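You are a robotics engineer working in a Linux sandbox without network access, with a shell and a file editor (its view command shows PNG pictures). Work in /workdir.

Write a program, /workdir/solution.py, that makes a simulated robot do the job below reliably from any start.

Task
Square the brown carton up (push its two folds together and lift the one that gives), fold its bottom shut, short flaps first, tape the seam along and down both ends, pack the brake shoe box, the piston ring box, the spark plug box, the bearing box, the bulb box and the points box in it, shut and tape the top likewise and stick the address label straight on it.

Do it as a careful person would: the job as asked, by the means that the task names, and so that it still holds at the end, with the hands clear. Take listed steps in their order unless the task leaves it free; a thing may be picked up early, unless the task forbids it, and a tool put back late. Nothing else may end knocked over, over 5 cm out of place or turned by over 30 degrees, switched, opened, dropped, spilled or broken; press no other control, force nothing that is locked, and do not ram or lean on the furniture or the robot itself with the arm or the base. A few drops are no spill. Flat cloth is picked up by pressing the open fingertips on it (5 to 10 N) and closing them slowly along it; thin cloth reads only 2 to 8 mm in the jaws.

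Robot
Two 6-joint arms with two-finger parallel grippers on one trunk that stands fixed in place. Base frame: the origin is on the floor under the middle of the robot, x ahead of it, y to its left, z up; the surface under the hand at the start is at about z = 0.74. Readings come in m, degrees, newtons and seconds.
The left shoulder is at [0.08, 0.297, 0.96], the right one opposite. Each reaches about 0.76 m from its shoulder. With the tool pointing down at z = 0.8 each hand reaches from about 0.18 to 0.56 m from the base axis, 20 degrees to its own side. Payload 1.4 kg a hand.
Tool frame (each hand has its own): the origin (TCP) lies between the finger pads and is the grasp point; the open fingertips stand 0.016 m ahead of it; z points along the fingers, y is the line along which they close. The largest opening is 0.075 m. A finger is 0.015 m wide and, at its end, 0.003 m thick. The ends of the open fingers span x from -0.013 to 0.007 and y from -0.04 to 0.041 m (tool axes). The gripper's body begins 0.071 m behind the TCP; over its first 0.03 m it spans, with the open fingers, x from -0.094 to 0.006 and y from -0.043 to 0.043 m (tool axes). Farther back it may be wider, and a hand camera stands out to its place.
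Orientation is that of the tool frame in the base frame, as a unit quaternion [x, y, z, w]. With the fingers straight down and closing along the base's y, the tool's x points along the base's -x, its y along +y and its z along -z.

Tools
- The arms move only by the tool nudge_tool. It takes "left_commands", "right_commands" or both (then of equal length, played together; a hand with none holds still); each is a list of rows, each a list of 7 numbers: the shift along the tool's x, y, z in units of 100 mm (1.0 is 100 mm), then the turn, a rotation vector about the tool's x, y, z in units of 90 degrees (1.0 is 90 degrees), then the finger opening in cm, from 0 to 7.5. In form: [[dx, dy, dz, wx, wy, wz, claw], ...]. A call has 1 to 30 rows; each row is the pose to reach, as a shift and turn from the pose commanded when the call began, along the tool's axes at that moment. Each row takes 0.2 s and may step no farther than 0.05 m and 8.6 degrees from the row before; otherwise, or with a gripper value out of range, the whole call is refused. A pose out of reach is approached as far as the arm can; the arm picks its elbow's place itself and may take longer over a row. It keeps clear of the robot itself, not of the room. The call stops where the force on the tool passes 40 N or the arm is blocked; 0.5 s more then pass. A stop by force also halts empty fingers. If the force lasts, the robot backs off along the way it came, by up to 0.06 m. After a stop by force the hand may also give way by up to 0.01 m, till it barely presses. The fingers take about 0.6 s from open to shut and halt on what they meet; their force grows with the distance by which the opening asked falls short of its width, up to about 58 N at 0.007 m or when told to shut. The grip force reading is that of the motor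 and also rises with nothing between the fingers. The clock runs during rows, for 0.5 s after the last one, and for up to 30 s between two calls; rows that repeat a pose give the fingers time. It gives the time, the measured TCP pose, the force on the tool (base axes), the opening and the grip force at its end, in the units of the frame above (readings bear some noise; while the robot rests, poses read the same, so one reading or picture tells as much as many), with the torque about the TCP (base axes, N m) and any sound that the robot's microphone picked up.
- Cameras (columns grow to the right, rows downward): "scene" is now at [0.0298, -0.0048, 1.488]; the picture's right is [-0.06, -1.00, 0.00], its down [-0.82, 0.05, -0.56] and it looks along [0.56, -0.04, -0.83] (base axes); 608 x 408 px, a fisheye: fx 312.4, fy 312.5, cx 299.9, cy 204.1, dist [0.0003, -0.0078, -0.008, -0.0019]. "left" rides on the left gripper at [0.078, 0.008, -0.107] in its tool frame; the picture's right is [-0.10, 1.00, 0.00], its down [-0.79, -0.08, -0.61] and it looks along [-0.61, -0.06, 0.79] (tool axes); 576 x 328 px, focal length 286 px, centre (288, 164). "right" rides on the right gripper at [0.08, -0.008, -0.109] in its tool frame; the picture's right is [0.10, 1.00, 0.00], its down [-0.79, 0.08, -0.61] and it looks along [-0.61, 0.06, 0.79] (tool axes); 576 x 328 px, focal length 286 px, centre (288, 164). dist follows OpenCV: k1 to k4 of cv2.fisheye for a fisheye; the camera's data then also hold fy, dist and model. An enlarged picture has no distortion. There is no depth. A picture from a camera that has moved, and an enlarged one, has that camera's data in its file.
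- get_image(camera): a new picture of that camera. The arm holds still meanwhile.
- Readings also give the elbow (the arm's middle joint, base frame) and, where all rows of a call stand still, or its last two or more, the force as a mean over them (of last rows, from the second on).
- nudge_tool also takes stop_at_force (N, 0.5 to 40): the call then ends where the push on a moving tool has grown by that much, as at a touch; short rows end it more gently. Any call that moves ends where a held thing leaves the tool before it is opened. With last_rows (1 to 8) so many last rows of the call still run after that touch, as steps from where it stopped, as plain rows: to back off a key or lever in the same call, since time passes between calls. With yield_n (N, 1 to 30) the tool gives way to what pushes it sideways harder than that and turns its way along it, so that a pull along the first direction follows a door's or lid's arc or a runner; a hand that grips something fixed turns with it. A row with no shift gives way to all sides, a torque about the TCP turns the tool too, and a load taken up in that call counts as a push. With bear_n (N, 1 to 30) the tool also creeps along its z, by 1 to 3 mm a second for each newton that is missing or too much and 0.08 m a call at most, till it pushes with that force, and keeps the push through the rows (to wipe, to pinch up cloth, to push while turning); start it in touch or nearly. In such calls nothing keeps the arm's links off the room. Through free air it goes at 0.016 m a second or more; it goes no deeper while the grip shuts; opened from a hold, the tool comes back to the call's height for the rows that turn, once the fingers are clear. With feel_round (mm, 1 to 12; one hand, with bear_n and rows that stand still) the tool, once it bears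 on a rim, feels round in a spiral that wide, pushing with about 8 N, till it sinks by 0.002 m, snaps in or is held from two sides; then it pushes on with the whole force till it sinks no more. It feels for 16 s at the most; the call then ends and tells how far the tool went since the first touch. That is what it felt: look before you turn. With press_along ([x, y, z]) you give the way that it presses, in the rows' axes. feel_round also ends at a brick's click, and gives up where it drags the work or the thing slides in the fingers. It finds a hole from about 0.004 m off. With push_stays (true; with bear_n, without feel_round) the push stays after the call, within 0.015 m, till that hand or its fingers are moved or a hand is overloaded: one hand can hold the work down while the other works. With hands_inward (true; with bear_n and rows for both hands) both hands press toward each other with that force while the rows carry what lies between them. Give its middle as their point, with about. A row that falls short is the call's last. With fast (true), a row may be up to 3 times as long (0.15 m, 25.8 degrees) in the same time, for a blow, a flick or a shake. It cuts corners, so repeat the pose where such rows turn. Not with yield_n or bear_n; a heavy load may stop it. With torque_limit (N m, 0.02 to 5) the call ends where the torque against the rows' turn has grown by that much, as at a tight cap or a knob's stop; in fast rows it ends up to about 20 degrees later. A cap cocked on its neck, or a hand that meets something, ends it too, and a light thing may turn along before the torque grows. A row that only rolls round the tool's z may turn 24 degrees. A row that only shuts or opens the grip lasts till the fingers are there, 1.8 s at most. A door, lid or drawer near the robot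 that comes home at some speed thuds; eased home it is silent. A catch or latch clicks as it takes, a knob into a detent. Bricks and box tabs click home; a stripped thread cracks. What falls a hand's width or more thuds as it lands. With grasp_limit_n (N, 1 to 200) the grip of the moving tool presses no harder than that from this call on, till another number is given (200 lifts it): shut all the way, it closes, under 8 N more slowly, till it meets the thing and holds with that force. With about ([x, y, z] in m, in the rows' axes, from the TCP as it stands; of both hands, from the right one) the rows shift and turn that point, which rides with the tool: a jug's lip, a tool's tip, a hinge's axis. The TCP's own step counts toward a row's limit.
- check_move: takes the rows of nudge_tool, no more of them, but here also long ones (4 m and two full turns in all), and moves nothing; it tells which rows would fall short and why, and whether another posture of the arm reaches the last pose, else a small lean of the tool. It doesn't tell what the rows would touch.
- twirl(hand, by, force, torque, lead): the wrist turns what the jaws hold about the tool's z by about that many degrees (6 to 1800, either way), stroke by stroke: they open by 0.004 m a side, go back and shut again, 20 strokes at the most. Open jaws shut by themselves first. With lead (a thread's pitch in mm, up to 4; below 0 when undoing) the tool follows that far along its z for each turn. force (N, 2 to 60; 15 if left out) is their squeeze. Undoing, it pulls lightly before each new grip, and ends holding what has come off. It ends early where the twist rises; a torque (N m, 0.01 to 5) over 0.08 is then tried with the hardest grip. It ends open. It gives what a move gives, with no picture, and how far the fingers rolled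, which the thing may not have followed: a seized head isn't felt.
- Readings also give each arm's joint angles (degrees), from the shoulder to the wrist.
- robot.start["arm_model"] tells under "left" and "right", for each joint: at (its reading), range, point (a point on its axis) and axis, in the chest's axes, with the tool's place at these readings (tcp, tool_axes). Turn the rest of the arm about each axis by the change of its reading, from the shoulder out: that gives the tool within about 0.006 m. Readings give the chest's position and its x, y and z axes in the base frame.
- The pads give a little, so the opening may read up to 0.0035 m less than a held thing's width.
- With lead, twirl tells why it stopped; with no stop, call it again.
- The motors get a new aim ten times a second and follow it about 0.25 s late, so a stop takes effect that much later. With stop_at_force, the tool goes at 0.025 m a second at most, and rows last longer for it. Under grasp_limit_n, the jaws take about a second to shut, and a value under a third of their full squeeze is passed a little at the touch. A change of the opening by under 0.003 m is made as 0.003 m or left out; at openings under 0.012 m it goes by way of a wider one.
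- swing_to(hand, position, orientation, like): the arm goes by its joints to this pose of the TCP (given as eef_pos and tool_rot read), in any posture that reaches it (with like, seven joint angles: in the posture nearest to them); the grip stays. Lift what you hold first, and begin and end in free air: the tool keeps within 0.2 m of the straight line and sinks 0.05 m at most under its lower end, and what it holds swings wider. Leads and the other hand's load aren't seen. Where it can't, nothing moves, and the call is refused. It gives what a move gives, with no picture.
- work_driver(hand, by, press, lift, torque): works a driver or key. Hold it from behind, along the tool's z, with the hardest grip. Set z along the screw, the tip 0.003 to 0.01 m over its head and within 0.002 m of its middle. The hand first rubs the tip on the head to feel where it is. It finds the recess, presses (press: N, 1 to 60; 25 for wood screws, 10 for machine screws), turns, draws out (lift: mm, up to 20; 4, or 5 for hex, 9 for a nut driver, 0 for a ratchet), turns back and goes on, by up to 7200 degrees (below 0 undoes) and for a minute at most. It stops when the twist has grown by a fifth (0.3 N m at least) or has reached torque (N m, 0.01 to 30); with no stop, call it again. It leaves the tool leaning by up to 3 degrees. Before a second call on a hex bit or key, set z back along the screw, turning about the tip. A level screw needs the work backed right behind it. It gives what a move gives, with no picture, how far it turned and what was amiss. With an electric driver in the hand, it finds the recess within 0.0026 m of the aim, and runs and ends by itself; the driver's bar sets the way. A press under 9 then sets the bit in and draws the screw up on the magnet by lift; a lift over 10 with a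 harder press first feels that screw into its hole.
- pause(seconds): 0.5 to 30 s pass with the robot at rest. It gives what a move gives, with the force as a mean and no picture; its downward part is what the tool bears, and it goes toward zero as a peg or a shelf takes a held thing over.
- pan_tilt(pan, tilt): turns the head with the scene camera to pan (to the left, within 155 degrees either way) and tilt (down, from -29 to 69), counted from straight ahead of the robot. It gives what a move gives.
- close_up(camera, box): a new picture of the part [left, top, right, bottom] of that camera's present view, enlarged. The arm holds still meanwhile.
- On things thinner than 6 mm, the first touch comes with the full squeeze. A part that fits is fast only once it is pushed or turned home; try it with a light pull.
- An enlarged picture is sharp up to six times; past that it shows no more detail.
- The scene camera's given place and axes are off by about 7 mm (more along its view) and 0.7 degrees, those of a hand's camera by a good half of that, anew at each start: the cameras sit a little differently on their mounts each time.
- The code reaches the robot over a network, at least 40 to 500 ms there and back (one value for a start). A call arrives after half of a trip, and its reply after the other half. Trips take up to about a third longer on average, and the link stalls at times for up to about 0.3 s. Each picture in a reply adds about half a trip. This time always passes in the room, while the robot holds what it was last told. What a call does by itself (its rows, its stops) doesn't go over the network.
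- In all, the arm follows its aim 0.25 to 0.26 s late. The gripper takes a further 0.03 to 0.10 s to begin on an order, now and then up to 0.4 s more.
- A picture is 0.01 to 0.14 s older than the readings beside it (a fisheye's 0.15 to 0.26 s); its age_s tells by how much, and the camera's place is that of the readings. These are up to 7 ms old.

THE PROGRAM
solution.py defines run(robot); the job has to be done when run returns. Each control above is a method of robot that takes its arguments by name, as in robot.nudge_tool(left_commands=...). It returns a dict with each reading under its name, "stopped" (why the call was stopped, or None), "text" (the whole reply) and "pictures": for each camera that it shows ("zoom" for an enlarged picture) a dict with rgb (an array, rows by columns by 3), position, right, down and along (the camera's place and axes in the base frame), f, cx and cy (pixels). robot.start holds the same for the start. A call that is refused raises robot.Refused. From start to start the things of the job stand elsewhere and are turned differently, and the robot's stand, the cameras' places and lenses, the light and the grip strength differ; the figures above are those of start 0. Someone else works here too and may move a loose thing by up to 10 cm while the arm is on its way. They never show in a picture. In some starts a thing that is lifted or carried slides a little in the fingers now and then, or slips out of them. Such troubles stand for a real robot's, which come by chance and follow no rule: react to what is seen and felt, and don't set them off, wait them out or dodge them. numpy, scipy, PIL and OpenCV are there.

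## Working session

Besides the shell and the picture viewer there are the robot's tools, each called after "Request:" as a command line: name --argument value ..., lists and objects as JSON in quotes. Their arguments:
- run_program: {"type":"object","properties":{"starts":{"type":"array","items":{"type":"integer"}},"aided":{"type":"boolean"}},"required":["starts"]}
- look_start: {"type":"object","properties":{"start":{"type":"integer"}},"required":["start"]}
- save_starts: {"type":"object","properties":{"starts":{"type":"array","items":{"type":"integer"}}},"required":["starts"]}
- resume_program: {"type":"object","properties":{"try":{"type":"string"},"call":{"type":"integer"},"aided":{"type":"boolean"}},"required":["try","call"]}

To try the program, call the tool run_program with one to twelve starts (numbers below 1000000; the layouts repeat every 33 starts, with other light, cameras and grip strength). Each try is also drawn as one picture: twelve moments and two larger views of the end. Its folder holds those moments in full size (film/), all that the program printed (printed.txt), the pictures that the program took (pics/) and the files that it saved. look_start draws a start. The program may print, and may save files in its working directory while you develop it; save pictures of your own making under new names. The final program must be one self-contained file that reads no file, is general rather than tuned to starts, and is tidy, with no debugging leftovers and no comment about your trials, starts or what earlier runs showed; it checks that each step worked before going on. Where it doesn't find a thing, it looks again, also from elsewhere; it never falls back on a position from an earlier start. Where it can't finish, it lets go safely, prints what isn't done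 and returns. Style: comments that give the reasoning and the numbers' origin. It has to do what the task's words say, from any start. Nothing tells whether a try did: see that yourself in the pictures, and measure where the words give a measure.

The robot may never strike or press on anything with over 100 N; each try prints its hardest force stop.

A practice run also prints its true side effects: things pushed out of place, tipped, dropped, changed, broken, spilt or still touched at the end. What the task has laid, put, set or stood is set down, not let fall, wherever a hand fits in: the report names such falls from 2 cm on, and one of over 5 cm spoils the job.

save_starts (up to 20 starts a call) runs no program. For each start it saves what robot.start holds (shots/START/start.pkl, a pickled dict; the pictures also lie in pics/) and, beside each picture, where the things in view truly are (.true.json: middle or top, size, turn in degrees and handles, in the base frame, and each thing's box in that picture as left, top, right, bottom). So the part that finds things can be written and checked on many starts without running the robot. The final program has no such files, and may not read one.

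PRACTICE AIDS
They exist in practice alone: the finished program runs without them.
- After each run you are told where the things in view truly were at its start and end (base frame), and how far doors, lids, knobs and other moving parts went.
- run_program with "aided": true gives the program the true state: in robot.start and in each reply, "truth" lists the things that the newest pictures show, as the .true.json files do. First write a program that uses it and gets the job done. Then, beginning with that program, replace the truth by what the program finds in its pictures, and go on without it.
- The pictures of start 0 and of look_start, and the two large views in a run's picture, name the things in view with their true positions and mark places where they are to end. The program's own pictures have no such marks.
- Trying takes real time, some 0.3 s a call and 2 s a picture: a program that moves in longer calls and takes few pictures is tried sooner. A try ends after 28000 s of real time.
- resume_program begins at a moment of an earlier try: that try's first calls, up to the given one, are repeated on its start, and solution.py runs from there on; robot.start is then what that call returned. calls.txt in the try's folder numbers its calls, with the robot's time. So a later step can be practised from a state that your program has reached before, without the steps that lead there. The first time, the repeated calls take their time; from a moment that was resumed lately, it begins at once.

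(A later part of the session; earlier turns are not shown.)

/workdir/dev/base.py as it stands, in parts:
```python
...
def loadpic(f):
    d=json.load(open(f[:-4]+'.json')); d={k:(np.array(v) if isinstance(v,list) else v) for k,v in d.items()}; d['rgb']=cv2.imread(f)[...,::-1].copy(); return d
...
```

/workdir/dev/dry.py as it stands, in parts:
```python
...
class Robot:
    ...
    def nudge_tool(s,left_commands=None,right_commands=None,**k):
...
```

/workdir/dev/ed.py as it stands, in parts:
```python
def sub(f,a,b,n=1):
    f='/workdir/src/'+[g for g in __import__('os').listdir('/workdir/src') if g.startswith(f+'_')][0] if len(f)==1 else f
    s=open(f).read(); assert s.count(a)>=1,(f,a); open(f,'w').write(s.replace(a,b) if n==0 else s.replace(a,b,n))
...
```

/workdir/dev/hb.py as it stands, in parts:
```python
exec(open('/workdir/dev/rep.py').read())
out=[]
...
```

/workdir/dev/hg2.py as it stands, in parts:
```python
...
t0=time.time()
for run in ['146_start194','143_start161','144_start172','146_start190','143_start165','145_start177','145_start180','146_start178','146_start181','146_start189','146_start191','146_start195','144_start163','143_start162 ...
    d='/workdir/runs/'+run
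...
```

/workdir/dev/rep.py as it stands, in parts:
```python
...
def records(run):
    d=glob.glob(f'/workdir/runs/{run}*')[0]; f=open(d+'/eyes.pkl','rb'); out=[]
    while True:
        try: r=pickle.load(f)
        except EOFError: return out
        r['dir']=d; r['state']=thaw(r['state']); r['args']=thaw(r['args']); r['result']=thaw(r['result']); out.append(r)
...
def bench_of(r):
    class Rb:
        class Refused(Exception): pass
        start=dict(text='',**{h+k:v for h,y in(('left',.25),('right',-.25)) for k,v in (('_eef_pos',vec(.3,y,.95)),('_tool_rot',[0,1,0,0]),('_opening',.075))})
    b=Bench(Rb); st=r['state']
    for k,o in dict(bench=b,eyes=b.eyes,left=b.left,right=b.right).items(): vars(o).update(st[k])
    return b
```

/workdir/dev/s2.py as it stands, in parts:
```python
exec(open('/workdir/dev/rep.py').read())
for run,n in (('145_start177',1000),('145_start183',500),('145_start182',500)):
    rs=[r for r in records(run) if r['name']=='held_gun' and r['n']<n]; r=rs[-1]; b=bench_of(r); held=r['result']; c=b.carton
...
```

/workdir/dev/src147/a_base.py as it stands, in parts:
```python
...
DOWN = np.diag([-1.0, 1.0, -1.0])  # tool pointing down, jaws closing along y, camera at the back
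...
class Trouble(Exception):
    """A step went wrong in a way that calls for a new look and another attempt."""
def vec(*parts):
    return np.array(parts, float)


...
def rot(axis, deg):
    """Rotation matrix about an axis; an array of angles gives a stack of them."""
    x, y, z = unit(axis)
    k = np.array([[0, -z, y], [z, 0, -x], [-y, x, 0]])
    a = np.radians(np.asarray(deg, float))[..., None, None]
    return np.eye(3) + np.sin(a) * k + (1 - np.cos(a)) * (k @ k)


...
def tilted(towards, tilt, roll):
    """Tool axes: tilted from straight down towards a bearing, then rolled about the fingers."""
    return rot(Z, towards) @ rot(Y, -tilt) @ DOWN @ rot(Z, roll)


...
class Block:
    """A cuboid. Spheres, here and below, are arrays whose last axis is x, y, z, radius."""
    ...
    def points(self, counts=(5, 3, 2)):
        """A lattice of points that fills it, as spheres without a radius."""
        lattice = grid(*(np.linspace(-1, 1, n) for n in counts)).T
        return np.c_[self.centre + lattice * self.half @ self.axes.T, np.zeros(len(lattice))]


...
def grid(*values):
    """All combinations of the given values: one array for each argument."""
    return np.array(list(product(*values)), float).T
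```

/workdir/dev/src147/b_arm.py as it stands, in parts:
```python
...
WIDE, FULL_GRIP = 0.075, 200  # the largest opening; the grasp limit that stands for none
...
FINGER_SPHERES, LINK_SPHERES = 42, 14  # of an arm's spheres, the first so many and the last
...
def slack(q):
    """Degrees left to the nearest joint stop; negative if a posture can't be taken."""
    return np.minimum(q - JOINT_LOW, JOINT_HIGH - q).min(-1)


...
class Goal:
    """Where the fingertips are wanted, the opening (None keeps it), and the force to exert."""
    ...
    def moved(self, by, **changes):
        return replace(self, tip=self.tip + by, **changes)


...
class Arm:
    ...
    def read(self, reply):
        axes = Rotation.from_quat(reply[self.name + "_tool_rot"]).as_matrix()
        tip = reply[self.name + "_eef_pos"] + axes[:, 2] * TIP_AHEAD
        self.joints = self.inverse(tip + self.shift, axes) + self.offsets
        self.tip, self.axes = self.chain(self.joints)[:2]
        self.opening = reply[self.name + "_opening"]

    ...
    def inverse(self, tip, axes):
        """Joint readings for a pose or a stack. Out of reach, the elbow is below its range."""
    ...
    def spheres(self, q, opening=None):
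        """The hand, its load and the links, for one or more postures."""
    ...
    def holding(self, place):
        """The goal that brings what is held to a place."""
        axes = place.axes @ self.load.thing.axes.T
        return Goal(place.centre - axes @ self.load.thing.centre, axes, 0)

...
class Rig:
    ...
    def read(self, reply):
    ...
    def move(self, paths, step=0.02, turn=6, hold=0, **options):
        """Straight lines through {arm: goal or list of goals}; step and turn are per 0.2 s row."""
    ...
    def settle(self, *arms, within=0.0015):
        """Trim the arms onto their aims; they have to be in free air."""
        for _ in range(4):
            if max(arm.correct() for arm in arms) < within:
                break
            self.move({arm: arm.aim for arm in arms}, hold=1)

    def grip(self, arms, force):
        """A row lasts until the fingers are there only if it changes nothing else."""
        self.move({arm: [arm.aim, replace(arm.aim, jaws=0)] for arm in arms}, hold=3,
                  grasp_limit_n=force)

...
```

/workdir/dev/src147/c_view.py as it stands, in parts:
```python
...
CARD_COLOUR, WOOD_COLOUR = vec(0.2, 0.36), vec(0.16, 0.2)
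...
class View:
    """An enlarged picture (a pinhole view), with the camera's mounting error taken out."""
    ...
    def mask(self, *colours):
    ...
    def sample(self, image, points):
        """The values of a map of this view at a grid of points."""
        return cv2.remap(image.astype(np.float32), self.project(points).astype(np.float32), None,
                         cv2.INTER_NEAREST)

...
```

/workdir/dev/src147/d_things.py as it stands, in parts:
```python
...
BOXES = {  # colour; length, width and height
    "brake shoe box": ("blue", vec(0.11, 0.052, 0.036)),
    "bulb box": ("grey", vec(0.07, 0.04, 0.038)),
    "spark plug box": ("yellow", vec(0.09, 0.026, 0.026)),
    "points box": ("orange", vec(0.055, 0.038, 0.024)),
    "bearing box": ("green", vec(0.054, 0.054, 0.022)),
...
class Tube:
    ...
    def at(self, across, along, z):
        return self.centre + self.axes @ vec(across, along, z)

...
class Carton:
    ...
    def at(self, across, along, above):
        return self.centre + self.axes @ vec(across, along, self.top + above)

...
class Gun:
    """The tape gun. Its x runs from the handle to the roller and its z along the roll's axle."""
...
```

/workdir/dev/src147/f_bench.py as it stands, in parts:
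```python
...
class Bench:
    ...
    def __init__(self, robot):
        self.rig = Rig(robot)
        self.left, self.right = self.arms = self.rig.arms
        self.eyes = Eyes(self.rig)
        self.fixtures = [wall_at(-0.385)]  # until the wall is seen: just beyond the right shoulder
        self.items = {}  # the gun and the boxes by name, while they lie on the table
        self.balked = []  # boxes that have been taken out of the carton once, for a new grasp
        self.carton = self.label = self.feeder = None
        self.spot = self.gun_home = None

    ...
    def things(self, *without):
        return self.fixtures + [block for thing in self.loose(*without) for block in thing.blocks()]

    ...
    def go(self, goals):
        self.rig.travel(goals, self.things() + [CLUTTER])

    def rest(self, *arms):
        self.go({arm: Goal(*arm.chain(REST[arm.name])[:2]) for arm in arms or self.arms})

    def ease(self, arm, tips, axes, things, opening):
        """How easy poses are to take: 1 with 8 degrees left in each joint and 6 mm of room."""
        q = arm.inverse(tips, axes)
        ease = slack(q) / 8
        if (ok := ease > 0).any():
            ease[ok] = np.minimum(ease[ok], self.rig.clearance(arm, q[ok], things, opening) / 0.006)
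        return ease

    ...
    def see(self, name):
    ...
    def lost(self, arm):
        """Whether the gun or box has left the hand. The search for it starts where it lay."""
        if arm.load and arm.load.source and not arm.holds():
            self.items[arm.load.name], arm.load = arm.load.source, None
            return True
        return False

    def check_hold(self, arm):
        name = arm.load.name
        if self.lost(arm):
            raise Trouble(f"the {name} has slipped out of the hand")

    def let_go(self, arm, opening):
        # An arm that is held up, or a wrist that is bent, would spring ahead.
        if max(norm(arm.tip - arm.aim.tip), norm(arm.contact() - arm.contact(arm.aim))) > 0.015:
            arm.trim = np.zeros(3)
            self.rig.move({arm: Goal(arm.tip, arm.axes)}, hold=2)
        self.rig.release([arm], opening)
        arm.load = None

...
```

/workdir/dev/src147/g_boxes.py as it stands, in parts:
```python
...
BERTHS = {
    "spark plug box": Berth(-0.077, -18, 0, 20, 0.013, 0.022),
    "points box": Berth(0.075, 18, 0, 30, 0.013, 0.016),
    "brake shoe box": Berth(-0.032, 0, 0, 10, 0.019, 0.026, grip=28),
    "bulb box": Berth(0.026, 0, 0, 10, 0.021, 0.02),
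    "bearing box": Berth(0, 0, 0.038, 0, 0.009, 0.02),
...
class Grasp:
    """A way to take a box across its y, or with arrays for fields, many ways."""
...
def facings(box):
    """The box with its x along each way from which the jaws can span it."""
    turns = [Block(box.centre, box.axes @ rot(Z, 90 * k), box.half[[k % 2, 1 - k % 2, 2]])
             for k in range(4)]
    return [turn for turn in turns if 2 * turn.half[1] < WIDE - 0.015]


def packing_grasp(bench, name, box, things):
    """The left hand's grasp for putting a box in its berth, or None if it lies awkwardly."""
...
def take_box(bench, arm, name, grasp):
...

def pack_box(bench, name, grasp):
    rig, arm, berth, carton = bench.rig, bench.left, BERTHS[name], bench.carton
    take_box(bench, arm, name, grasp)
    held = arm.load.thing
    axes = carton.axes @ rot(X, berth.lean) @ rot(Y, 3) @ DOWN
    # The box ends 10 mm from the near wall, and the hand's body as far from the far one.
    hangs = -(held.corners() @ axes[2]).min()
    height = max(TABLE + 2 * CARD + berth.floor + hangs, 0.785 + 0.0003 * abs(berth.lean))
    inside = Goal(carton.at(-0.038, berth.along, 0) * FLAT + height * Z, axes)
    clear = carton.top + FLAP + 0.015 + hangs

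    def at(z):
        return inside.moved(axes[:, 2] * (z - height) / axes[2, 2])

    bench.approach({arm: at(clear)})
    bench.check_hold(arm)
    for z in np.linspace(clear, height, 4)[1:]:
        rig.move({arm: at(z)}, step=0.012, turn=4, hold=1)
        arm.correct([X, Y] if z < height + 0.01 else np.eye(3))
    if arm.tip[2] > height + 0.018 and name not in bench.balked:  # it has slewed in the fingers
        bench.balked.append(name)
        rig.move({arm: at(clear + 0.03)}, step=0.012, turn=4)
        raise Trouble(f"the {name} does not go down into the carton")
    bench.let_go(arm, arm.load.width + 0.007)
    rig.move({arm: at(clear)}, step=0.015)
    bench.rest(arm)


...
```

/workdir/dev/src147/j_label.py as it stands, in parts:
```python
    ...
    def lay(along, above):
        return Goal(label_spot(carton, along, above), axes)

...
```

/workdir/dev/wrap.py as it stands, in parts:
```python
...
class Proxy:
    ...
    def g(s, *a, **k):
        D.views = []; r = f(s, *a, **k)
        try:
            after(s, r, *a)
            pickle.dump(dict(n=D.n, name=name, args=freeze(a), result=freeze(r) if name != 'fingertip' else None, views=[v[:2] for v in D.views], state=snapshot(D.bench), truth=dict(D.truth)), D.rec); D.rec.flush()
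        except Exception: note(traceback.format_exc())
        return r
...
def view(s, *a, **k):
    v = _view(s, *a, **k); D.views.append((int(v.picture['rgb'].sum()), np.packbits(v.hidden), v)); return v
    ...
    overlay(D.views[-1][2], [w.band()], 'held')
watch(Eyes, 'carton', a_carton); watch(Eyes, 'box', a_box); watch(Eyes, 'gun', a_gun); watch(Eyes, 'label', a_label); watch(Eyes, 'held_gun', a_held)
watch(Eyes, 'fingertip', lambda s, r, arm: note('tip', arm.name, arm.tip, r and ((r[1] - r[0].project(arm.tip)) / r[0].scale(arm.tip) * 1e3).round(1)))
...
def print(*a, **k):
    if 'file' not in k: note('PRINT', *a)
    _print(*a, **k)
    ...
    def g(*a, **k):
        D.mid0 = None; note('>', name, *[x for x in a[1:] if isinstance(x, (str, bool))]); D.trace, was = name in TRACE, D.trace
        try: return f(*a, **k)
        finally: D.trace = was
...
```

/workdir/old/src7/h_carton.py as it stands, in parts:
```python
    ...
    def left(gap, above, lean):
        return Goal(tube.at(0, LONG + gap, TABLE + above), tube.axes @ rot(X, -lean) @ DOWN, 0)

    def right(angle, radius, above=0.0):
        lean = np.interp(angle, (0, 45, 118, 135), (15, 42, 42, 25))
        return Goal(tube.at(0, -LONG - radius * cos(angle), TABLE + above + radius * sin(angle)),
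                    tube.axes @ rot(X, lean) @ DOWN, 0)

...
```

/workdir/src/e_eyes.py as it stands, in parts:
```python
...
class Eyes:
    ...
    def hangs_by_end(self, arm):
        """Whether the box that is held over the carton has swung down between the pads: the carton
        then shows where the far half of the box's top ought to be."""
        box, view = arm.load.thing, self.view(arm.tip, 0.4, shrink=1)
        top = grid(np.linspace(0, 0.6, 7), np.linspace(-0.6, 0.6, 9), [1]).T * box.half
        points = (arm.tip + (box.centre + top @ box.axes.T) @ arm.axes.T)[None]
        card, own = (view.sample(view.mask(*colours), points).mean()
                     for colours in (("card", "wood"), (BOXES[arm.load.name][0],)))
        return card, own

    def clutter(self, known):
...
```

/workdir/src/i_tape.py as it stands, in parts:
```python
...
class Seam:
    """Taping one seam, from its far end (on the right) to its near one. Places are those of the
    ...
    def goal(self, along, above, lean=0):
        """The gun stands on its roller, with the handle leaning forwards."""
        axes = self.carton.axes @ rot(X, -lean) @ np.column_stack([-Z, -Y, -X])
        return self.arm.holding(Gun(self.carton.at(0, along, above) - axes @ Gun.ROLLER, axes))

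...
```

View /workdir/v/m.png

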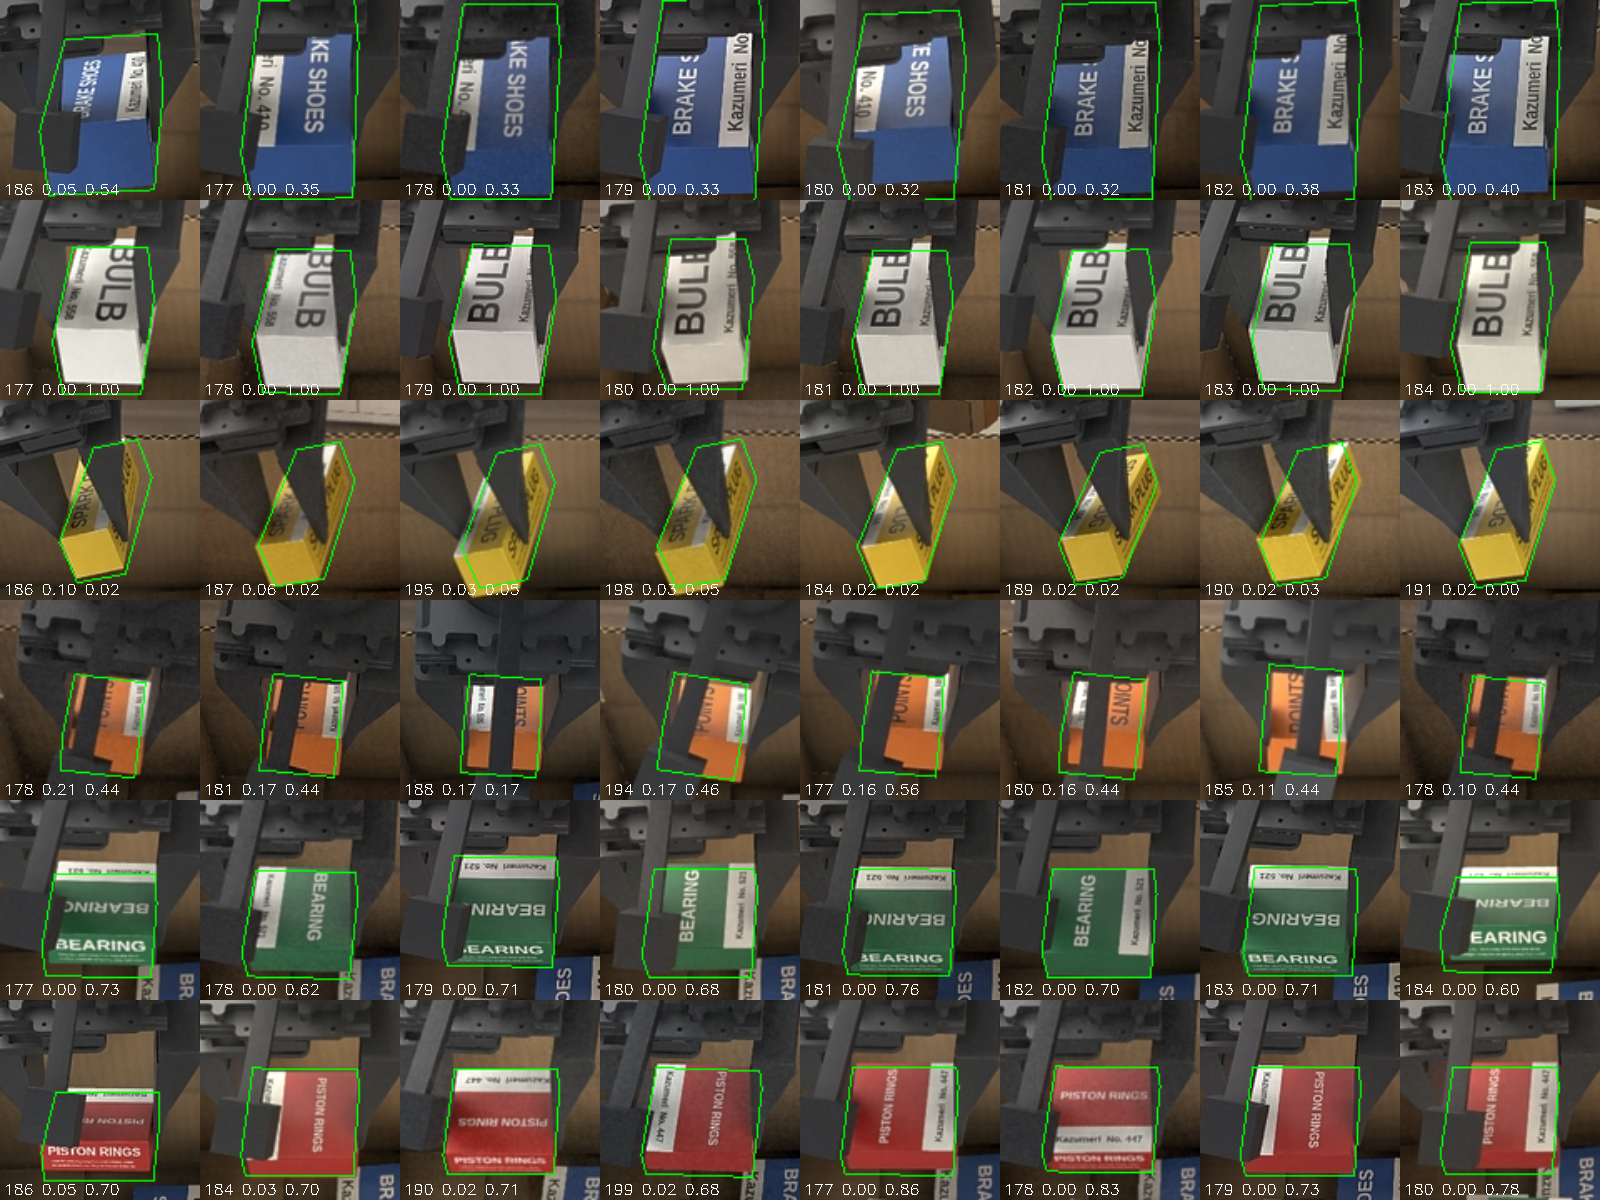

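```bash
cd /workdir/dev; cat > e_.py <<'EOF'
exec(open('/workdir/dev/ed.py').read())
sub('e','''        """Whether the box that is held over the carton has swung down between the pads: the carton
        then shows where the far half of the box's top ought to be."""''','''        """Whether the box that is held over the carton has swung down between the pads: the carton
        then shows where the far half of its top ought to be. Print may pass for a fifth of that."""''')
sub('e','''        points = (arm.tip + (box.centre + top @ box.axes.T) @ arm.axes.T)[None]
        card, own = (view.sample(view.mask(*colours), points).mean()
                     for colours in (("card", "wood"), (BOXES[arm.load.name][0],)))
        return card, own
''','''        points = arm.tip + (box.centre + top @ box.axes.T) @ arm.axes.T
        return view.sample(view.mask("card", "wood"), points[None]).mean() > 0.35
''')
sub('g','''def pack_box(bench, name, grasp):
''','''def lay_back(bench, arm):
    """Lay a box that hangs by its end back where it lay. Its lower end touches down first, and the
    hand draws back as it sinks, which tips the box over that end."""
    rig, load, box, swing = bench.rig, arm.load, arm.load.source, rot(Y, 60)
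    way = [arm.holding(box).moved(box.half[0] * (ahead * box.axes[:, 0] + above * Z))
           for ahead, above in ((1.6, 2.5), (1.6, 1.4), (0.65, 1), (0.1, 0.4), (0, 0))]
    arm.load = replace(load, thing=Block(swing @ load.thing.centre, swing @ load.thing.axes,
                                         box.half))
    rig.move({arm: arm.aim.moved(1.5 * box.half[0] * Z)}, step=0.012)
    bench.go({arm: way[0]})
    bench.check_hold(arm)
    rig.settle(arm)
    rig.move({arm: way[1:]}, step=0.006, hold=1)
    bench.let_go(arm, min(WIDE, load.width + 0.026))
    bench.items[load.name] = box
    rig.move({arm: arm.aim.moved(0.08 * Z)})


def pack_box(bench, name, grasp):
''')
sub('g','''    bench.check_hold(arm)
    for z in np.linspace(clear, height, 4)[1:]:
''','''    bench.check_hold(arm)
    if name not in bench.balked and bench.eyes.hangs_by_end(arm):  # on end, it would stop a flap
        bench.balked.append(name)
        lay_back(bench, arm)
        raise Trouble(f"the {name} has swung down in the fingers")
    for z in np.linspace(clear, height, 4)[1:]:
''')
sub('f','''# boxes that have been taken out of the carton once, for a new grasp''','''# boxes that have been brought back from the carton once, for a new grasp''')
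EOF
python e_.py; awk 'length>100' ../src/*.py; grep -n "def grip" -A16 ../src/b_arm.py; grep -n "STEPS" wrap.py; cat > x_hang.py <<'EOF'

def hang_test(bench):
    rig, arm = bench.rig, bench.left
    done = 0
    for name in ("points box", "bulb box", "bearing box", "spark plug box", "piston ring box"):
        box = bench.see(name)
        grasp = packing_grasp(bench, name, box, bench.things(box))
        if not grasp or done >= 2: continue
        done += 1
        take_box(bench, arm, name, grasp)
        axes = rot(X, BERTHS[name].lean) @ rot(Y, 3) @ DOWN
        bench.go({arm: Goal(vec(0.358, 0.1, 0.968), axes)}); rig.settle(arm)
        print(name, 'tilt', grasp.tilt, 'hangs before', bench.eyes.hangs_by_end(arm))
        for force in (3, 1.5, 1):
            rig.read(rig.robot.nudge_tool(left_commands=[[0, 0, 0, 0, 0, 0, 0]] * 5, grasp_limit_n=force))
            h = bench.eyes.hangs_by_end(arm); print(force, 'hangs', h, arm.opening)
            if h: break
        rig.grip([arm], 20)
        if bench.lost(arm): print('lost'); bench.rest(); continue
        lay_back(bench, arm); bench.rest()
        b = bench.see(name); print('back', b.centre - box.centre)
STEPS = (STEPS[0], ("hang", hang_test))
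EOF
X=x_hang.py python mk.py 2
cat > s_.py <<'EOF'
exec(open('/workdir/dev/rep.py').read())
for run in ('146_start194','143_start161','144_start163','145_start182','146_start189','143_start162','146_start181'):
  rs=[r for r in records(run) if r['name']=='held_gun' and r['result']]
  for r in (rs[0],rs[-1]):
    b=bench_of(r); held=r['result']; g=r['args'][1]; c=b.carton; p0=(held.at(Gun.GRIP)-g.at(Gun.GRIP))@g.axes[:,1]
    if run[-3:] in('194','161') and p0>-0.02: continue
    for k in (0,.7):
        axes=held.axes@rot(Z,k*np.degrees((p0+.009)/.19)); h=Gun(held.at(Gun.ROLLER)-axes@Gun.ROLLER,axes)
        b.right.load=replace(b.right.load,thing=h,contact=h.at(Gun.ROLLER)); seam=Seam(b)
        path=[(-.16,-.03,0),(-.125,-.045,0),(0.1,.015,43),(0.13,0,46),(0.125,-.027,54),(0.125,-.043,54),(0.17,-.03,41),(.245,-.01,17)]
        G=[seam.goal(*p) for p in path]; Q=[b.right.inverse(x.tip,x.axes) for x in G]
        ql=b.left.inverse(c.at(.052,.03,.003),tilted(-85,49,-118))
        print(run[-3:],c.inverted,'%.0f'%(-p0*1e3),k,np.array([slack(q) for q in Q]).round(),np.array([b.right.spheres(q,.022)[-LINK_SPHERES:][:,0].min() for q in Q[3:6]]),G[4].tip, 'lean of true gun %.1f'%np.degrees(np.arctan2(-(G[4].axes@g.axes[:,0])@c.axes[:,1],-(G[4].axes@g.axes[:,0])[2])))
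EOF
python s_.py
```

```text
282:    def grip(self, arms, force):
283-        """A row lasts until the fingers are there only if it changes nothing else."""
284-        self.move({arm: [arm.aim, replace(arm.aim, jaws=0)] for arm in arms}, hold=3,
285-                  grasp_limit_n=force)
286-
287-    def release(self, arms, opening):
288-        self.move({arm: replace(arm.aim, jaws=opening) for arm in arms}, hold=4,
289-                  grasp_limit_n=FULL_GRIP)
290-
291-    def other(self, arm):
292-        return self.right if arm is self.left else self.left
293-
294-    def clearance(self, arm, q, things, opening=None):
295-        return self.gaps(arm, q, things, opening).min(0)
296-
297-    def gaps(self, arm, q, things, opening):
298-        """The arm's distances to the table, each of the things, its stand and the other arm."""
144:T0 = time.time(); STEPS = tuple(staged(k, *s) for k, s in enumerate(STEPS))
194 True 29 0 [34. 41. 60. 52. 47. 47. 51. 63.] [0.075 0.073 0.073] [0.234 0.161 1.051] lean of true gun 54.0
194 True 29 0.7 [41. 44. 56. 49. 44. 44. 47. 59.] [0.074 0.072 0.072] [0.224 0.167 1.042] lean of true gun 58.2
161 False 29 0 [39. 42. 49. 49. 41. 37. 49. 53.] [0.073 0.071 0.071] [0.226 0.17  0.977] lean of true gun 54.0
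161 False 29 0.7 [42. 45. 48. 48. 37. 34. 47. 55.] [0.072 0.067 0.067] [0.216 0.176 0.968] lean of true gun 58.2
163 True -10 0 [37. 40. 54. 53. 48. 46. 53. 63.] [0.058 0.057 0.057] [0.214 0.172 1.02 ] lean of true gun 54.0
163 True -10 0.7 [35. 38. 56. 54. 48. 47. 54. 62.] [0.059 0.057 0.057] [0.222 0.168 1.029] lean of true gun 50.1
163 False -11 0 [39. 42. 45. 47. 35. 32. 48. 53.] [0.058 0.057 0.057] [0.214 0.179 0.945] lean of true gun 54.0
163 False -11 0.7 [36. 39. 46. 46. 39. 35. 47. 52.] [0.058 0.057 0.057] [0.223 0.174 0.955] lean of true gun 49.7
182 True 13 0 [33. 43. 61. 56. 51. 51. 54. 65.] [0.057 0.055 0.055] [0.246 0.174 1.039] lean of true gun 54.0
182 True 13 0.7 [34. 43. 61. 55. 50. 50. 53. 64.] [0.056 0.055 0.055] [0.245 0.175 1.037] lean of true gun 54.8
182 False 13 0 [42. 45. 51. 52. 40. 37. 51. 57.] [0.056 0.055 0.055] [0.247 0.181 0.965] lean of true gun 54.0
182 False 13 0.7 [42. 45. 51. 52. 40. 36. 51. 57.] [0.056 0.055 0.055] [0.245 0.183 0.963] lean of true gun 54.8
189 True 19 0 [36. 38. 53. 51. 45. 44. 50. 59.] [0.062 0.062 0.062] [0.219 0.158 1.044] lean of true gun 54.0
189 True 19 0.7 [37. 39. 53. 51. 45. 43. 50. 59.] [0.062 0.061 0.061] [0.214 0.16  1.04 ] lean of true gun 56.1
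189 False 18 0 [42. 46. 50. 49. 37. 34. 47. 55.] [0.062 0.061 0.061] [0.227 0.189 0.97 ] lean of true gun 54.0
189 False 18 0.7 [44. 47. 50. 48. 36. 33. 47. 56.] [0.062 0.061 0.061] [0.222 0.191 0.965] lean of true gun 55.9
162 True 18 0 [32. 41. 59. 55. 50. 50. 54. 65.] [0.055 0.054 0.054] [0.229 0.163 1.043] lean of true gun 54.0
162 True 18 0.7 [36. 42. 59. 54. 49. 49. 52. 63.] [0.055 0.053 0.053] [0.224 0.165 1.038] lean of true gun 56.0
162 False 21 0 [40. 43. 51. 51. 45. 42. 51. 56.] [0.055 0.054 0.054] [0.23  0.174 0.971] lean of true gun 54.0
162 False 21 0.7 [42. 45. 51. 51. 43. 40. 49. 57.] [0.054 0.053 0.053] [0.224 0.178 0.965] lean of true gun 56.6
181 True -7 0 [39. 42. 54. 54. 45. 42. 52. 60.] [0.073 0.072 0.072] [0.221 0.174 1.023] lean of true gun 54.0
181 True -7 0.7 [37. 40. 55. 54. 49. 45. 54. 61.] [0.074 0.073 0.073] [0.228 0.17  1.031] lean of true gun 50.6
181 False -5 0 [42. 45. 46. 43. 30. 27. 41. 54.] [0.073 0.071 0.071] [0.214 0.187 0.95 ] lean of true gun 54.0
181 False -5 0.7 [40. 43. 46. 45. 33. 29. 43. 52.] [0.073 0.072 0.072] [0.221 0.183 0.957] lean of true gun 51.0
```

Request:
run_program --starts '[196,204,207,208]'

```text
start 196: the program ran to its end; ended at 232 s after 157 calls; force stops 0; side effects: none; picture: runs/148_start196/film.png
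truly, at the start (base frame, m): brown carton middle [0.47, 0.075, 0.742], turned -68.0 degrees; brake shoe box middle [0.456, 0.465, 0.758], turned 174.0 degrees; brown carton inside top [0.429, 0.059, 0.818], turned -68.0 degrees; piston ring box middle [0.679, 0.439, 0.749], turned -72.0 degrees; spark plug box middle [0.572, 0.343, 0.753], turned -93.0 degrees; bearing box middle [0.46, 0.35, 0.751], turned 117.0 degrees; bulb box middle [0.618, 0.222, 0.759], turned -19.0 degrees; points box middle [0.379, 0.252, 0.752], turned -58.0 degrees; address label middle [0.664, -0.404, 0.815], turned -82.0 degrees; brown carton left bottom flap middle [0.379, 0.076, 0.748], turned to 0.0 degrees (shut 90.0, open 0.0); brown carton front bottom flap middle [0.388, 0.042, 0.742], turned to 0.0 degrees (shut 90.0, open 0.0); brown carton back bottom flap middle [0.443, -0.097, 0.751], turned to 0.0 degrees (shut 90.0, open 0.0); brown carton left wall middle [0.458, 0.108, 0.748], turned to 2.0 degrees (shut 90.0, open 0.0); brown carton back wall middle [0.526, -0.064, 0.751], turned to 178.0 degrees (shut 90.0, open 0.0); brown carton left top flap middle [0.537, 0.139, 0.748], turned to 0.0 degrees (shut 90.0, open 0.0); brown carton front top flap middle [0.553, 0.108, 0.742], turned to 0.0 degrees (shut 90.0, open 0.0)
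truly, at the end (base frame, m): brake shoe box middle [0.456, 0.465, 0.758], turned 174.0 degrees; brown carton inside top [0.429, 0.059, 0.818], turned -68.0 degrees; piston ring box middle [0.679, 0.439, 0.749], turned -72.0 degrees; spark plug box middle [0.572, 0.343, 0.753], turned -93.0 degrees; bearing box middle [0.46, 0.35, 0.751], turned 117.0 degrees; bulb box middle [0.62, 0.216, 0.759], turned -21.0 degrees; points box middle [0.384, 0.251, 0.752], turned -58.0 degrees; address label middle [0.664, -0.404, 0.815], turned -82.0 degrees; red tape gun middle [0.515, -0.239, 0.769], turned -1.0 degrees; label feeder middle [0.69, -0.4, 0.777], turned -82.0 degrees; brown carton back bottom flap middle [0.443, -0.097, 0.751], turned to 0.0 degrees (shut 90.0, open 0.0)
truly, parts that move: brown carton left bottom flap turns from 90 (shut) to 0 (open) degrees: 0 at the start, 0 to 0 on the way, 0 at the end; brown carton front bottom flap turns from 90 (shut) to 0 (open) degrees: 0 at the start, 0 to 0 on the way, 0 at the end; brown carton back bottom flap turns from 90 (shut) to 0 (open) degrees: 0 at the start, 0 to 0 on the way, 0 at the end; brown carton left wall turns from 90 (shut) to 0 (open) degrees: 2 at the start, 2 to 2 on the way, 2 at the end; brown carton back wall turns from 90 (shut) to 0 (open) degrees: 178 at the start, 178 to 178 on the way, 178 at the end; brown carton left top flap turns from 90 (shut) to 0 (open) degrees: 0 at the start, 0 to 0 on the way, 0 at the end; brown carton front top flap turns from 90 (shut) to 0 (open) degrees: 0 at the start, 0 to 0 on the way, 0 at the end; brown carton back top flap turns from 90 (shut) to 0 (open) degrees: 0 at the start, 0 to 0 on the way, 0 at the end
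points box tilt 30.0 hangs before False
3 hangs False 0.0382
1.5 hangs False 0.0382
1 hangs False 0.0382
back [ 0.005 -0.002  0.   ]
bulb box tilt 20.0 hangs before False
3 hangs False 0.0398
1.5 hangs False 0.0398
1 hangs False 0.0398
back [ 0.001 -0.006  0.   ]
Done.
calls 157 t 230.9 real 208

start 204: the program ran to its end; ended at 223 s after 141 calls; force stops 0; side effects: none; picture: runs/148_start204/film.png
truly, at the start (base frame, m): brown carton middle [0.428, 0.005, 0.742], turned -90.0 degrees; brake shoe box middle [0.633, 0.356, 0.758], turned 138.0 degrees; brown carton inside top [0.383, 0.005, 0.818], turned -90.0 degrees; piston ring box middle [0.319, 0.185, 0.749], turned -45.0 degrees; spark plug box middle [0.647, 0.238, 0.753], turned -120.0 degrees; bearing box middle [0.596, -0.023, 0.751], turned -162.0 degrees; bulb box middle [0.289, 0.289, 0.759], turned -14.0 degrees; points box middle [0.382, 0.402, 0.752], turned -140.0 degrees; address label middle [0.543, -0.475, 0.815], turned -90.0 degrees; brown carton front bottom flap middle [0.339, 0.005, 0.742], turned to 0.0 degrees (shut 90.0, open 0.0); brown carton back bottom flap middle [0.339, -0.145, 0.751], turned to 0.0 degrees (shut 90.0, open 0.0); brown carton left bottom flap middle [0.343, 0.04, 0.748], turned to 0.0 degrees (shut 90.0, open 0.0); brown carton back wall middle [0.428, -0.145, 0.751], turned to 178.0 degrees (shut 90.0, open 0.0); brown carton left wall middle [0.428, 0.04, 0.748], turned to 2.0 degrees (shut 90.0, open 0.0); brown carton front top flap middle [0.517, 0.005, 0.742], turned to 0.0 degrees (shut 90.0, open 0.0); brown carton left top flap middle [0.513, 0.04, 0.748], turned to 0.0 degrees (shut 90.0, open 0.0)
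truly, at the end (base frame, m): brown carton middle [0.428, 0.005, 0.742], turned -90.0 degrees; brake shoe box middle [0.633, 0.356, 0.758], turned 138.0 degrees; brown carton inside top [0.383, 0.005, 0.818], turned -90.0 degrees; piston ring box middle [0.319, 0.185, 0.749], turned -45.0 degrees; spark plug box middle [0.647, 0.238, 0.753], turned -120.0 degrees; bearing box middle [0.596, -0.023, 0.751], turned -162.0 degrees; bulb box middle [0.289, 0.289, 0.759], turned -14.0 degrees; points box middle [0.387, 0.405, 0.752], turned -140.0 degrees; address label middle [0.543, -0.475, 0.815], turned -90.0 degrees; red tape gun middle [0.462, -0.348, 0.769], turned 5.0 degrees; label feeder middle [0.569, -0.475, 0.777], turned -90.0 degrees; brown carton back top flap middle [0.517, -0.145, 0.751], turned to 0.0 degrees (shut 90.0, open 0.0); brown carton back wall middle [0.428, -0.145, 0.751], turned to 178.0 degrees (shut 90.0, open 0.0); steel plate middle [0.393, 0.59, 0.753], turned -80.0 degrees; plate rest middle [0.468, 0.59, 0.746], turned -90.0 degrees; steel plate middle [0.543, 0.59, 0.753], turned -60.0 degrees
truly, parts that move: brown carton front bottom flap turns from 90 (shut) to 0 (open) degrees: 0 at the start, 0 to 0 on the way, 0 at the end; brown carton back bottom flap turns from 90 (shut) to 0 (open) degrees: 0 at the start, 0 to 0 on the way, 0 at the end; brown carton left bottom flap turns from 90 (shut) to 0 (open) degrees: 0 at the start, 0 to 0 on the way, 0 at the end; brown carton back wall turns from 90 (shut) to 0 (open) degrees: 178 at the start, 178 to 178 on the way, 178 at the end; brown carton left wall turns from 90 (shut) to 0 (open) degrees: 2 at the start, 2 to 2 on the way, 2 at the end; brown carton front top flap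 turns from 90 (shut) to 0 (open) degrees: 0 at the start, 0 to 0 on the way, 0 at the end; brown carton left top flap turns from 90 (shut) to 0 (open) degrees: 0 at the start, 0 to 0 on the way, 0 at the end; brown carton back top flap turns from 90 (shut) to 0 (open) degrees: 0 at the start, 0 to 0 on the way, 0 at the end
points box tilt 30.0 hangs before False
3 hangs False 0.0375
1.5 hangs False 0.0375
1 hangs False 0.0375
back [0.005 0.002 0.   ]
bulb box tilt 10.0 hangs before False
3 hangs False 0.0395
1.5 hangs False 0.0395
1 hangs False 0.0395
back [ 0.001 -0.     0.   ]
Done.
calls 141 t 221.1 real 207

start 207: the program ran to its end; ended at 222 s after 157 calls; force stops 0; side effects: none; picture: runs/148_start207/film.png
truly, at the start (base frame, m): brown carton middle [0.432, 0.143, 0.742], turned -69.0 degrees; brake shoe box middle [0.592, 0.459, 0.758], turned -88.0 degrees; brown carton inside top [0.391, 0.127, 0.818], turned -69.0 degrees; piston ring box middle [0.586, 0.282, 0.749], turned 24.0 degrees; spark plug box middle [0.509, 0.54, 0.753], turned 89.0 degrees; bearing box middle [0.486, 0.364, 0.751], turned 3.0 degrees; bulb box middle [0.354, 0.503, 0.759], turned -145.0 degrees; points box middle [0.419, 0.347, 0.752], turned -83.0 degrees; address label middle [0.604, -0.384, 0.815], turned -83.0 degrees; brown carton front bottom flap middle [0.349, 0.111, 0.742], turned to 0.0 degrees (shut 90.0, open 0.0); brown carton left bottom flap middle [0.34, 0.145, 0.748], turned to 0.0 degrees (shut 90.0, open 0.0); brown carton back bottom flap middle [0.403, -0.029, 0.751], turned to 0.0 degrees (shut 90.0, open 0.0); brown carton left wall middle [0.42, 0.176, 0.748], turned to 2.0 degrees (shut 90.0, open 0.0);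 brown carton back wall middle [0.486, 0.003, 0.751], turned to 178.0 degrees (shut 90.0, open 0.0); brown carton left top flap middle [0.499, 0.206, 0.748], turned to 0.0 degrees (shut 90.0, open 0.0); brown carton front top flap middle [0.515, 0.175, 0.742], turned to 0.0 degrees (shut 90.0, open 0.0)
truly, at the end (base frame, m): brake shoe box middle [0.592, 0.459, 0.758], turned -88.0 degrees; brown carton inside top [0.391, 0.127, 0.818], turned -69.0 degrees; piston ring box middle [0.586, 0.282, 0.749], turned 24.0 degrees; spark plug box middle [0.509, 0.54, 0.753], turned 89.0 degrees; bearing box middle [0.486, 0.364, 0.751], turned 3.0 degrees; bulb box middle [0.356, 0.506, 0.759], turned -143.0 degrees; points box middle [0.368, 0.416, 0.752], turned -79.0 degrees; address label middle [0.604, -0.384, 0.815], turned -83.0 degrees; red tape gun middle [0.473, -0.234, 0.769], turned 8.0 degrees; label feeder middle [0.63, -0.381, 0.777], turned -83.0 degrees; brown carton left top flap middle [0.499, 0.206, 0.748], turned to 0.0 degrees (shut 90.0, open 0.0)
truly, parts that move: brown carton front bottom flap turns from 90 (shut) to 0 (open) degrees: 0 at the start, 0 to 0 on the way, 0 at the end; brown carton left bottom flap turns from 90 (shut) to 0 (open) degrees: 0 at the start, 0 to 0 on the way, 0 at the end; brown carton back bottom flap turns from 90 (shut) to 0 (open) degrees: 0 at the start, 0 to 0 on the way, 0 at the end; brown carton left wall turns from 90 (shut) to 0 (open) degrees: 2 at the start, 2 to 2 on the way, 2 at the end; brown carton back wall turns from 90 (shut) to 0 (open) degrees: 178 at the start, 178 to 178 on the way, 178 at the end; brown carton left top flap turns from 90 (shut) to 0 (open) degrees: 0 at the start,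 0 to 0 on the way, 0 at the end; brown carton front top flap turns from 90 (shut) to 0 (open) degrees: 0 at the start, 0 to 0 on the way, 0 at the end; brown carton back top flap turns from 90 (shut) to 0 (open) degrees: 0 at the start, 0 to 0 on the way, 0 at the end
the points box has moved; trying again
points box tilt 30.0 hangs before False
3 hangs False 0.0375
1.5 hangs False 0.0376
1 hangs False 0.0376
back [0.002 0.003 0.   ]
bulb box tilt 10.0 hangs before False
3 hangs False 0.039
1.5 hangs False 0.0392
1 hangs False 0.0392
back [0.002 0.004 0.   ]
Done.
calls 157 t 221.2 real 210

start 208: the program ran to its end; ended at 233 s after 155 calls; force stops 0; side effects: none; picture: runs/148_start208/film.png
truly, at the start (base frame, m): brown carton middle [0.464, 0.087, 0.742], turned -99.0 degrees; brake shoe box middle [0.386, 0.327, 0.758], turned -57.0 degrees; brown carton inside top [0.42, 0.093, 0.818], turned -99.0 degrees; piston ring box middle [0.558, 0.271, 0.749], turned 4.0 degrees; spark plug box middle [0.695, 0.277, 0.753], turned -90.0 degrees; bearing box middle [0.673, 0.413, 0.751], turned 94.0 degrees; bulb box middle [0.442, 0.529, 0.759], turned 35.0 degrees; points box middle [0.514, 0.414, 0.752], turned -67.0 degrees; address label middle [0.692, -0.375, 0.815], turned -90.0 degrees; brown carton back bottom flap middle [0.354, -0.048, 0.751], turned to 0.0 degrees (shut 90.0, open 0.0); brown carton back wall middle [0.442, -0.061, 0.751], turned to 178.0 degrees (shut 90.0, open 0.0); brown carton front bottom flap middle [0.377, 0.1, 0.742], turned to 0.0 degrees (shut 90.0, open 0.0); brown carton left bottom flap middle [0.386, 0.134, 0.748], turned to 0.0 degrees (shut 90.0, open 0.0); brown carton back top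 flap middle [0.529, -0.075, 0.751], turned to 0.0 degrees (shut 90.0, open 0.0); brown carton left wall middle [0.47, 0.121, 0.748], turned to 2.0 degrees (shut 90.0, open 0.0); red tape gun middle [0.501, -0.254, 0.769], turned -6.0 degrees
truly, at the end (base frame, m): brown carton middle [0.464, 0.087, 0.742], turned -99.0 degrees; brake shoe box middle [0.386, 0.327, 0.758], turned -57.0 degrees; brown carton inside top [0.42, 0.093, 0.818], turned -99.0 degrees; piston ring box middle [0.558, 0.271, 0.749], turned 4.0 degrees; spark plug box middle [0.695, 0.277, 0.753], turned -90.0 degrees; bearing box middle [0.673, 0.413, 0.751], turned 94.0 degrees; bulb box middle [0.442, 0.535, 0.759], turned 39.0 degrees; points box middle [0.492, 0.447, 0.752], turned -71.0 degrees; address label middle [0.692, -0.375, 0.815], turned -90.0 degrees; red tape gun middle [0.501, -0.254, 0.769], turned -6.0 degrees; label feeder middle [0.718, -0.375, 0.777], turned -90.0 degrees; brown carton back top flap middle [0.529, -0.075, 0.751], turned to 0.0 degrees (shut 90.0, open 0.0)
truly, parts that move: brown carton back bottom flap turns from 90 (shut) to 0 (open) degrees: 0 at the start, 0 to 0 on the way, 0 at the end; brown carton back wall turns from 90 (shut) to 0 (open) degrees: 178 at the start, 178 to 178 on the way, 178 at the end; brown carton front bottom flap turns from 90 (shut) to 0 (open) degrees: 0 at the start, 0 to 0 on the way, 0 at the end; brown carton left bottom flap turns from 90 (shut) to 0 (open) degrees: 0 at the start, 0 to 0 on the way, 0 at the end; brown carton back top flap turns from 90 (shut) to 0 (open) degrees: 0 at the start, 0 to 0 on the way, 0 at the end; brown carton left wall turns from 90 (shut) to 0 (open) degrees: 2 at the start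, 2 to 2 on the way, 2 at the end; brown carton left top flap turns from 90 (shut) to 0 (open) degrees: 0 at the start, 0 to 0 on the way, 0 at the end; brown carton front top flap turns from 90 (shut) to 0 (open) degrees: 0 at the start, 0 to 0 on the way, 0 at the end
stopped in row 7 (left hand): the held thing left the tool; the commanded pose is now the measured one; trying again
points box tilt 30.0 hangs before False
3 hangs False 0.0375
1.5 hangs False 0.0375
1 hangs False 0.0375
back [ 0.001 -0.003  0.   ]
bulb box tilt 10.0 hangs before False
3 hangs False 0.0394
1.5 hangs False 0.0394
1 hangs False 0.0394
back [-0.     0.006  0.   ]
Done.
calls 155 t 231.9 real 213
```

```bash
cd /workdir/dev; cat > s_.py <<'EOF'
exec(open('/workdir/dev/rep.py').read())
d='/workdir/runs/147_start206/pics/'
fs=sorted(glob.glob(d+'*zoom*.png')); v=View(loadpic(fs[0]),np.zeros(6),np.zeros(2),1)
c=v.sample(v.chroma,(vec(.45,0,.745)+grid(np.linspace(-.08,.08,20),np.linspace(-.12,.12,20),[0]).T)[None]); cast=np.median(c[0],0)-CARD_COLOUR; print(fs[0],cast)
v=View(loadpic(d+'628_zoom.png'),np.zeros(6),cast,1); im=v.picture['rgb'][...,::-1].copy(); m=im.copy(); m[v.mask('card','wood')]=(255,0,255)
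cv2.imwrite('/workdir/v/m.png',cv2.resize(np.hstack([im[150:280,210:340],m[150:280,210:340]]),None,fx=3,fy=3))
EOF
python s_.py; cat > x_hang.py <<'EOF'

def hang_test(bench):
    rig, arm = bench.rig, bench.left
    for name in ("points box", "bulb box", "bearing box"):
        box = bench.see(name)
        found = [(Grasp(f, vec(52.), 0.01, 0.014).ease(bench, arm, bench.things(box))[0], k, f) for k, f in enumerate(facings(box)) if f.half[0] >= f.half[1]
                 and Grasp(f, vec(-5.), 0.016, 0.014).ease(bench, arm, bench.things(box))[0] > 0.3]
        if not found or max(found)[0] < 0.3: print(name, 'skipped'); continue
        take_box(bench, arm, name, Grasp(max(found)[2], 52, 0.015, 0.014))
        t, back = arm.load.thing, rot(Y, -57)
        arm.load = replace(arm.load, thing=Block(back @ t.centre, back @ t.axes, t.half))
        axes = rot(X, BERTHS[name].lean) @ rot(Y, 25) @ DOWN
        bench.go({arm: Goal(vec(0.358, 0.1, 0.94), axes)}); rig.settle(arm)
        print(name, 'hangs', bench.eyes.hangs_by_end(arm))
        bench.check_hold(arm)
        lay_back(bench, arm); bench.rest()
        b = bench.see(name); print('back', b.centre - box.centre)
STEPS = (STEPS[0], ("hang", hang_test))
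EOF
X=x_hang.py python mk.py 2
```

```text
/workdir/runs/147_start206/pics/005_zoom.png [-0.004 -0.057]
```

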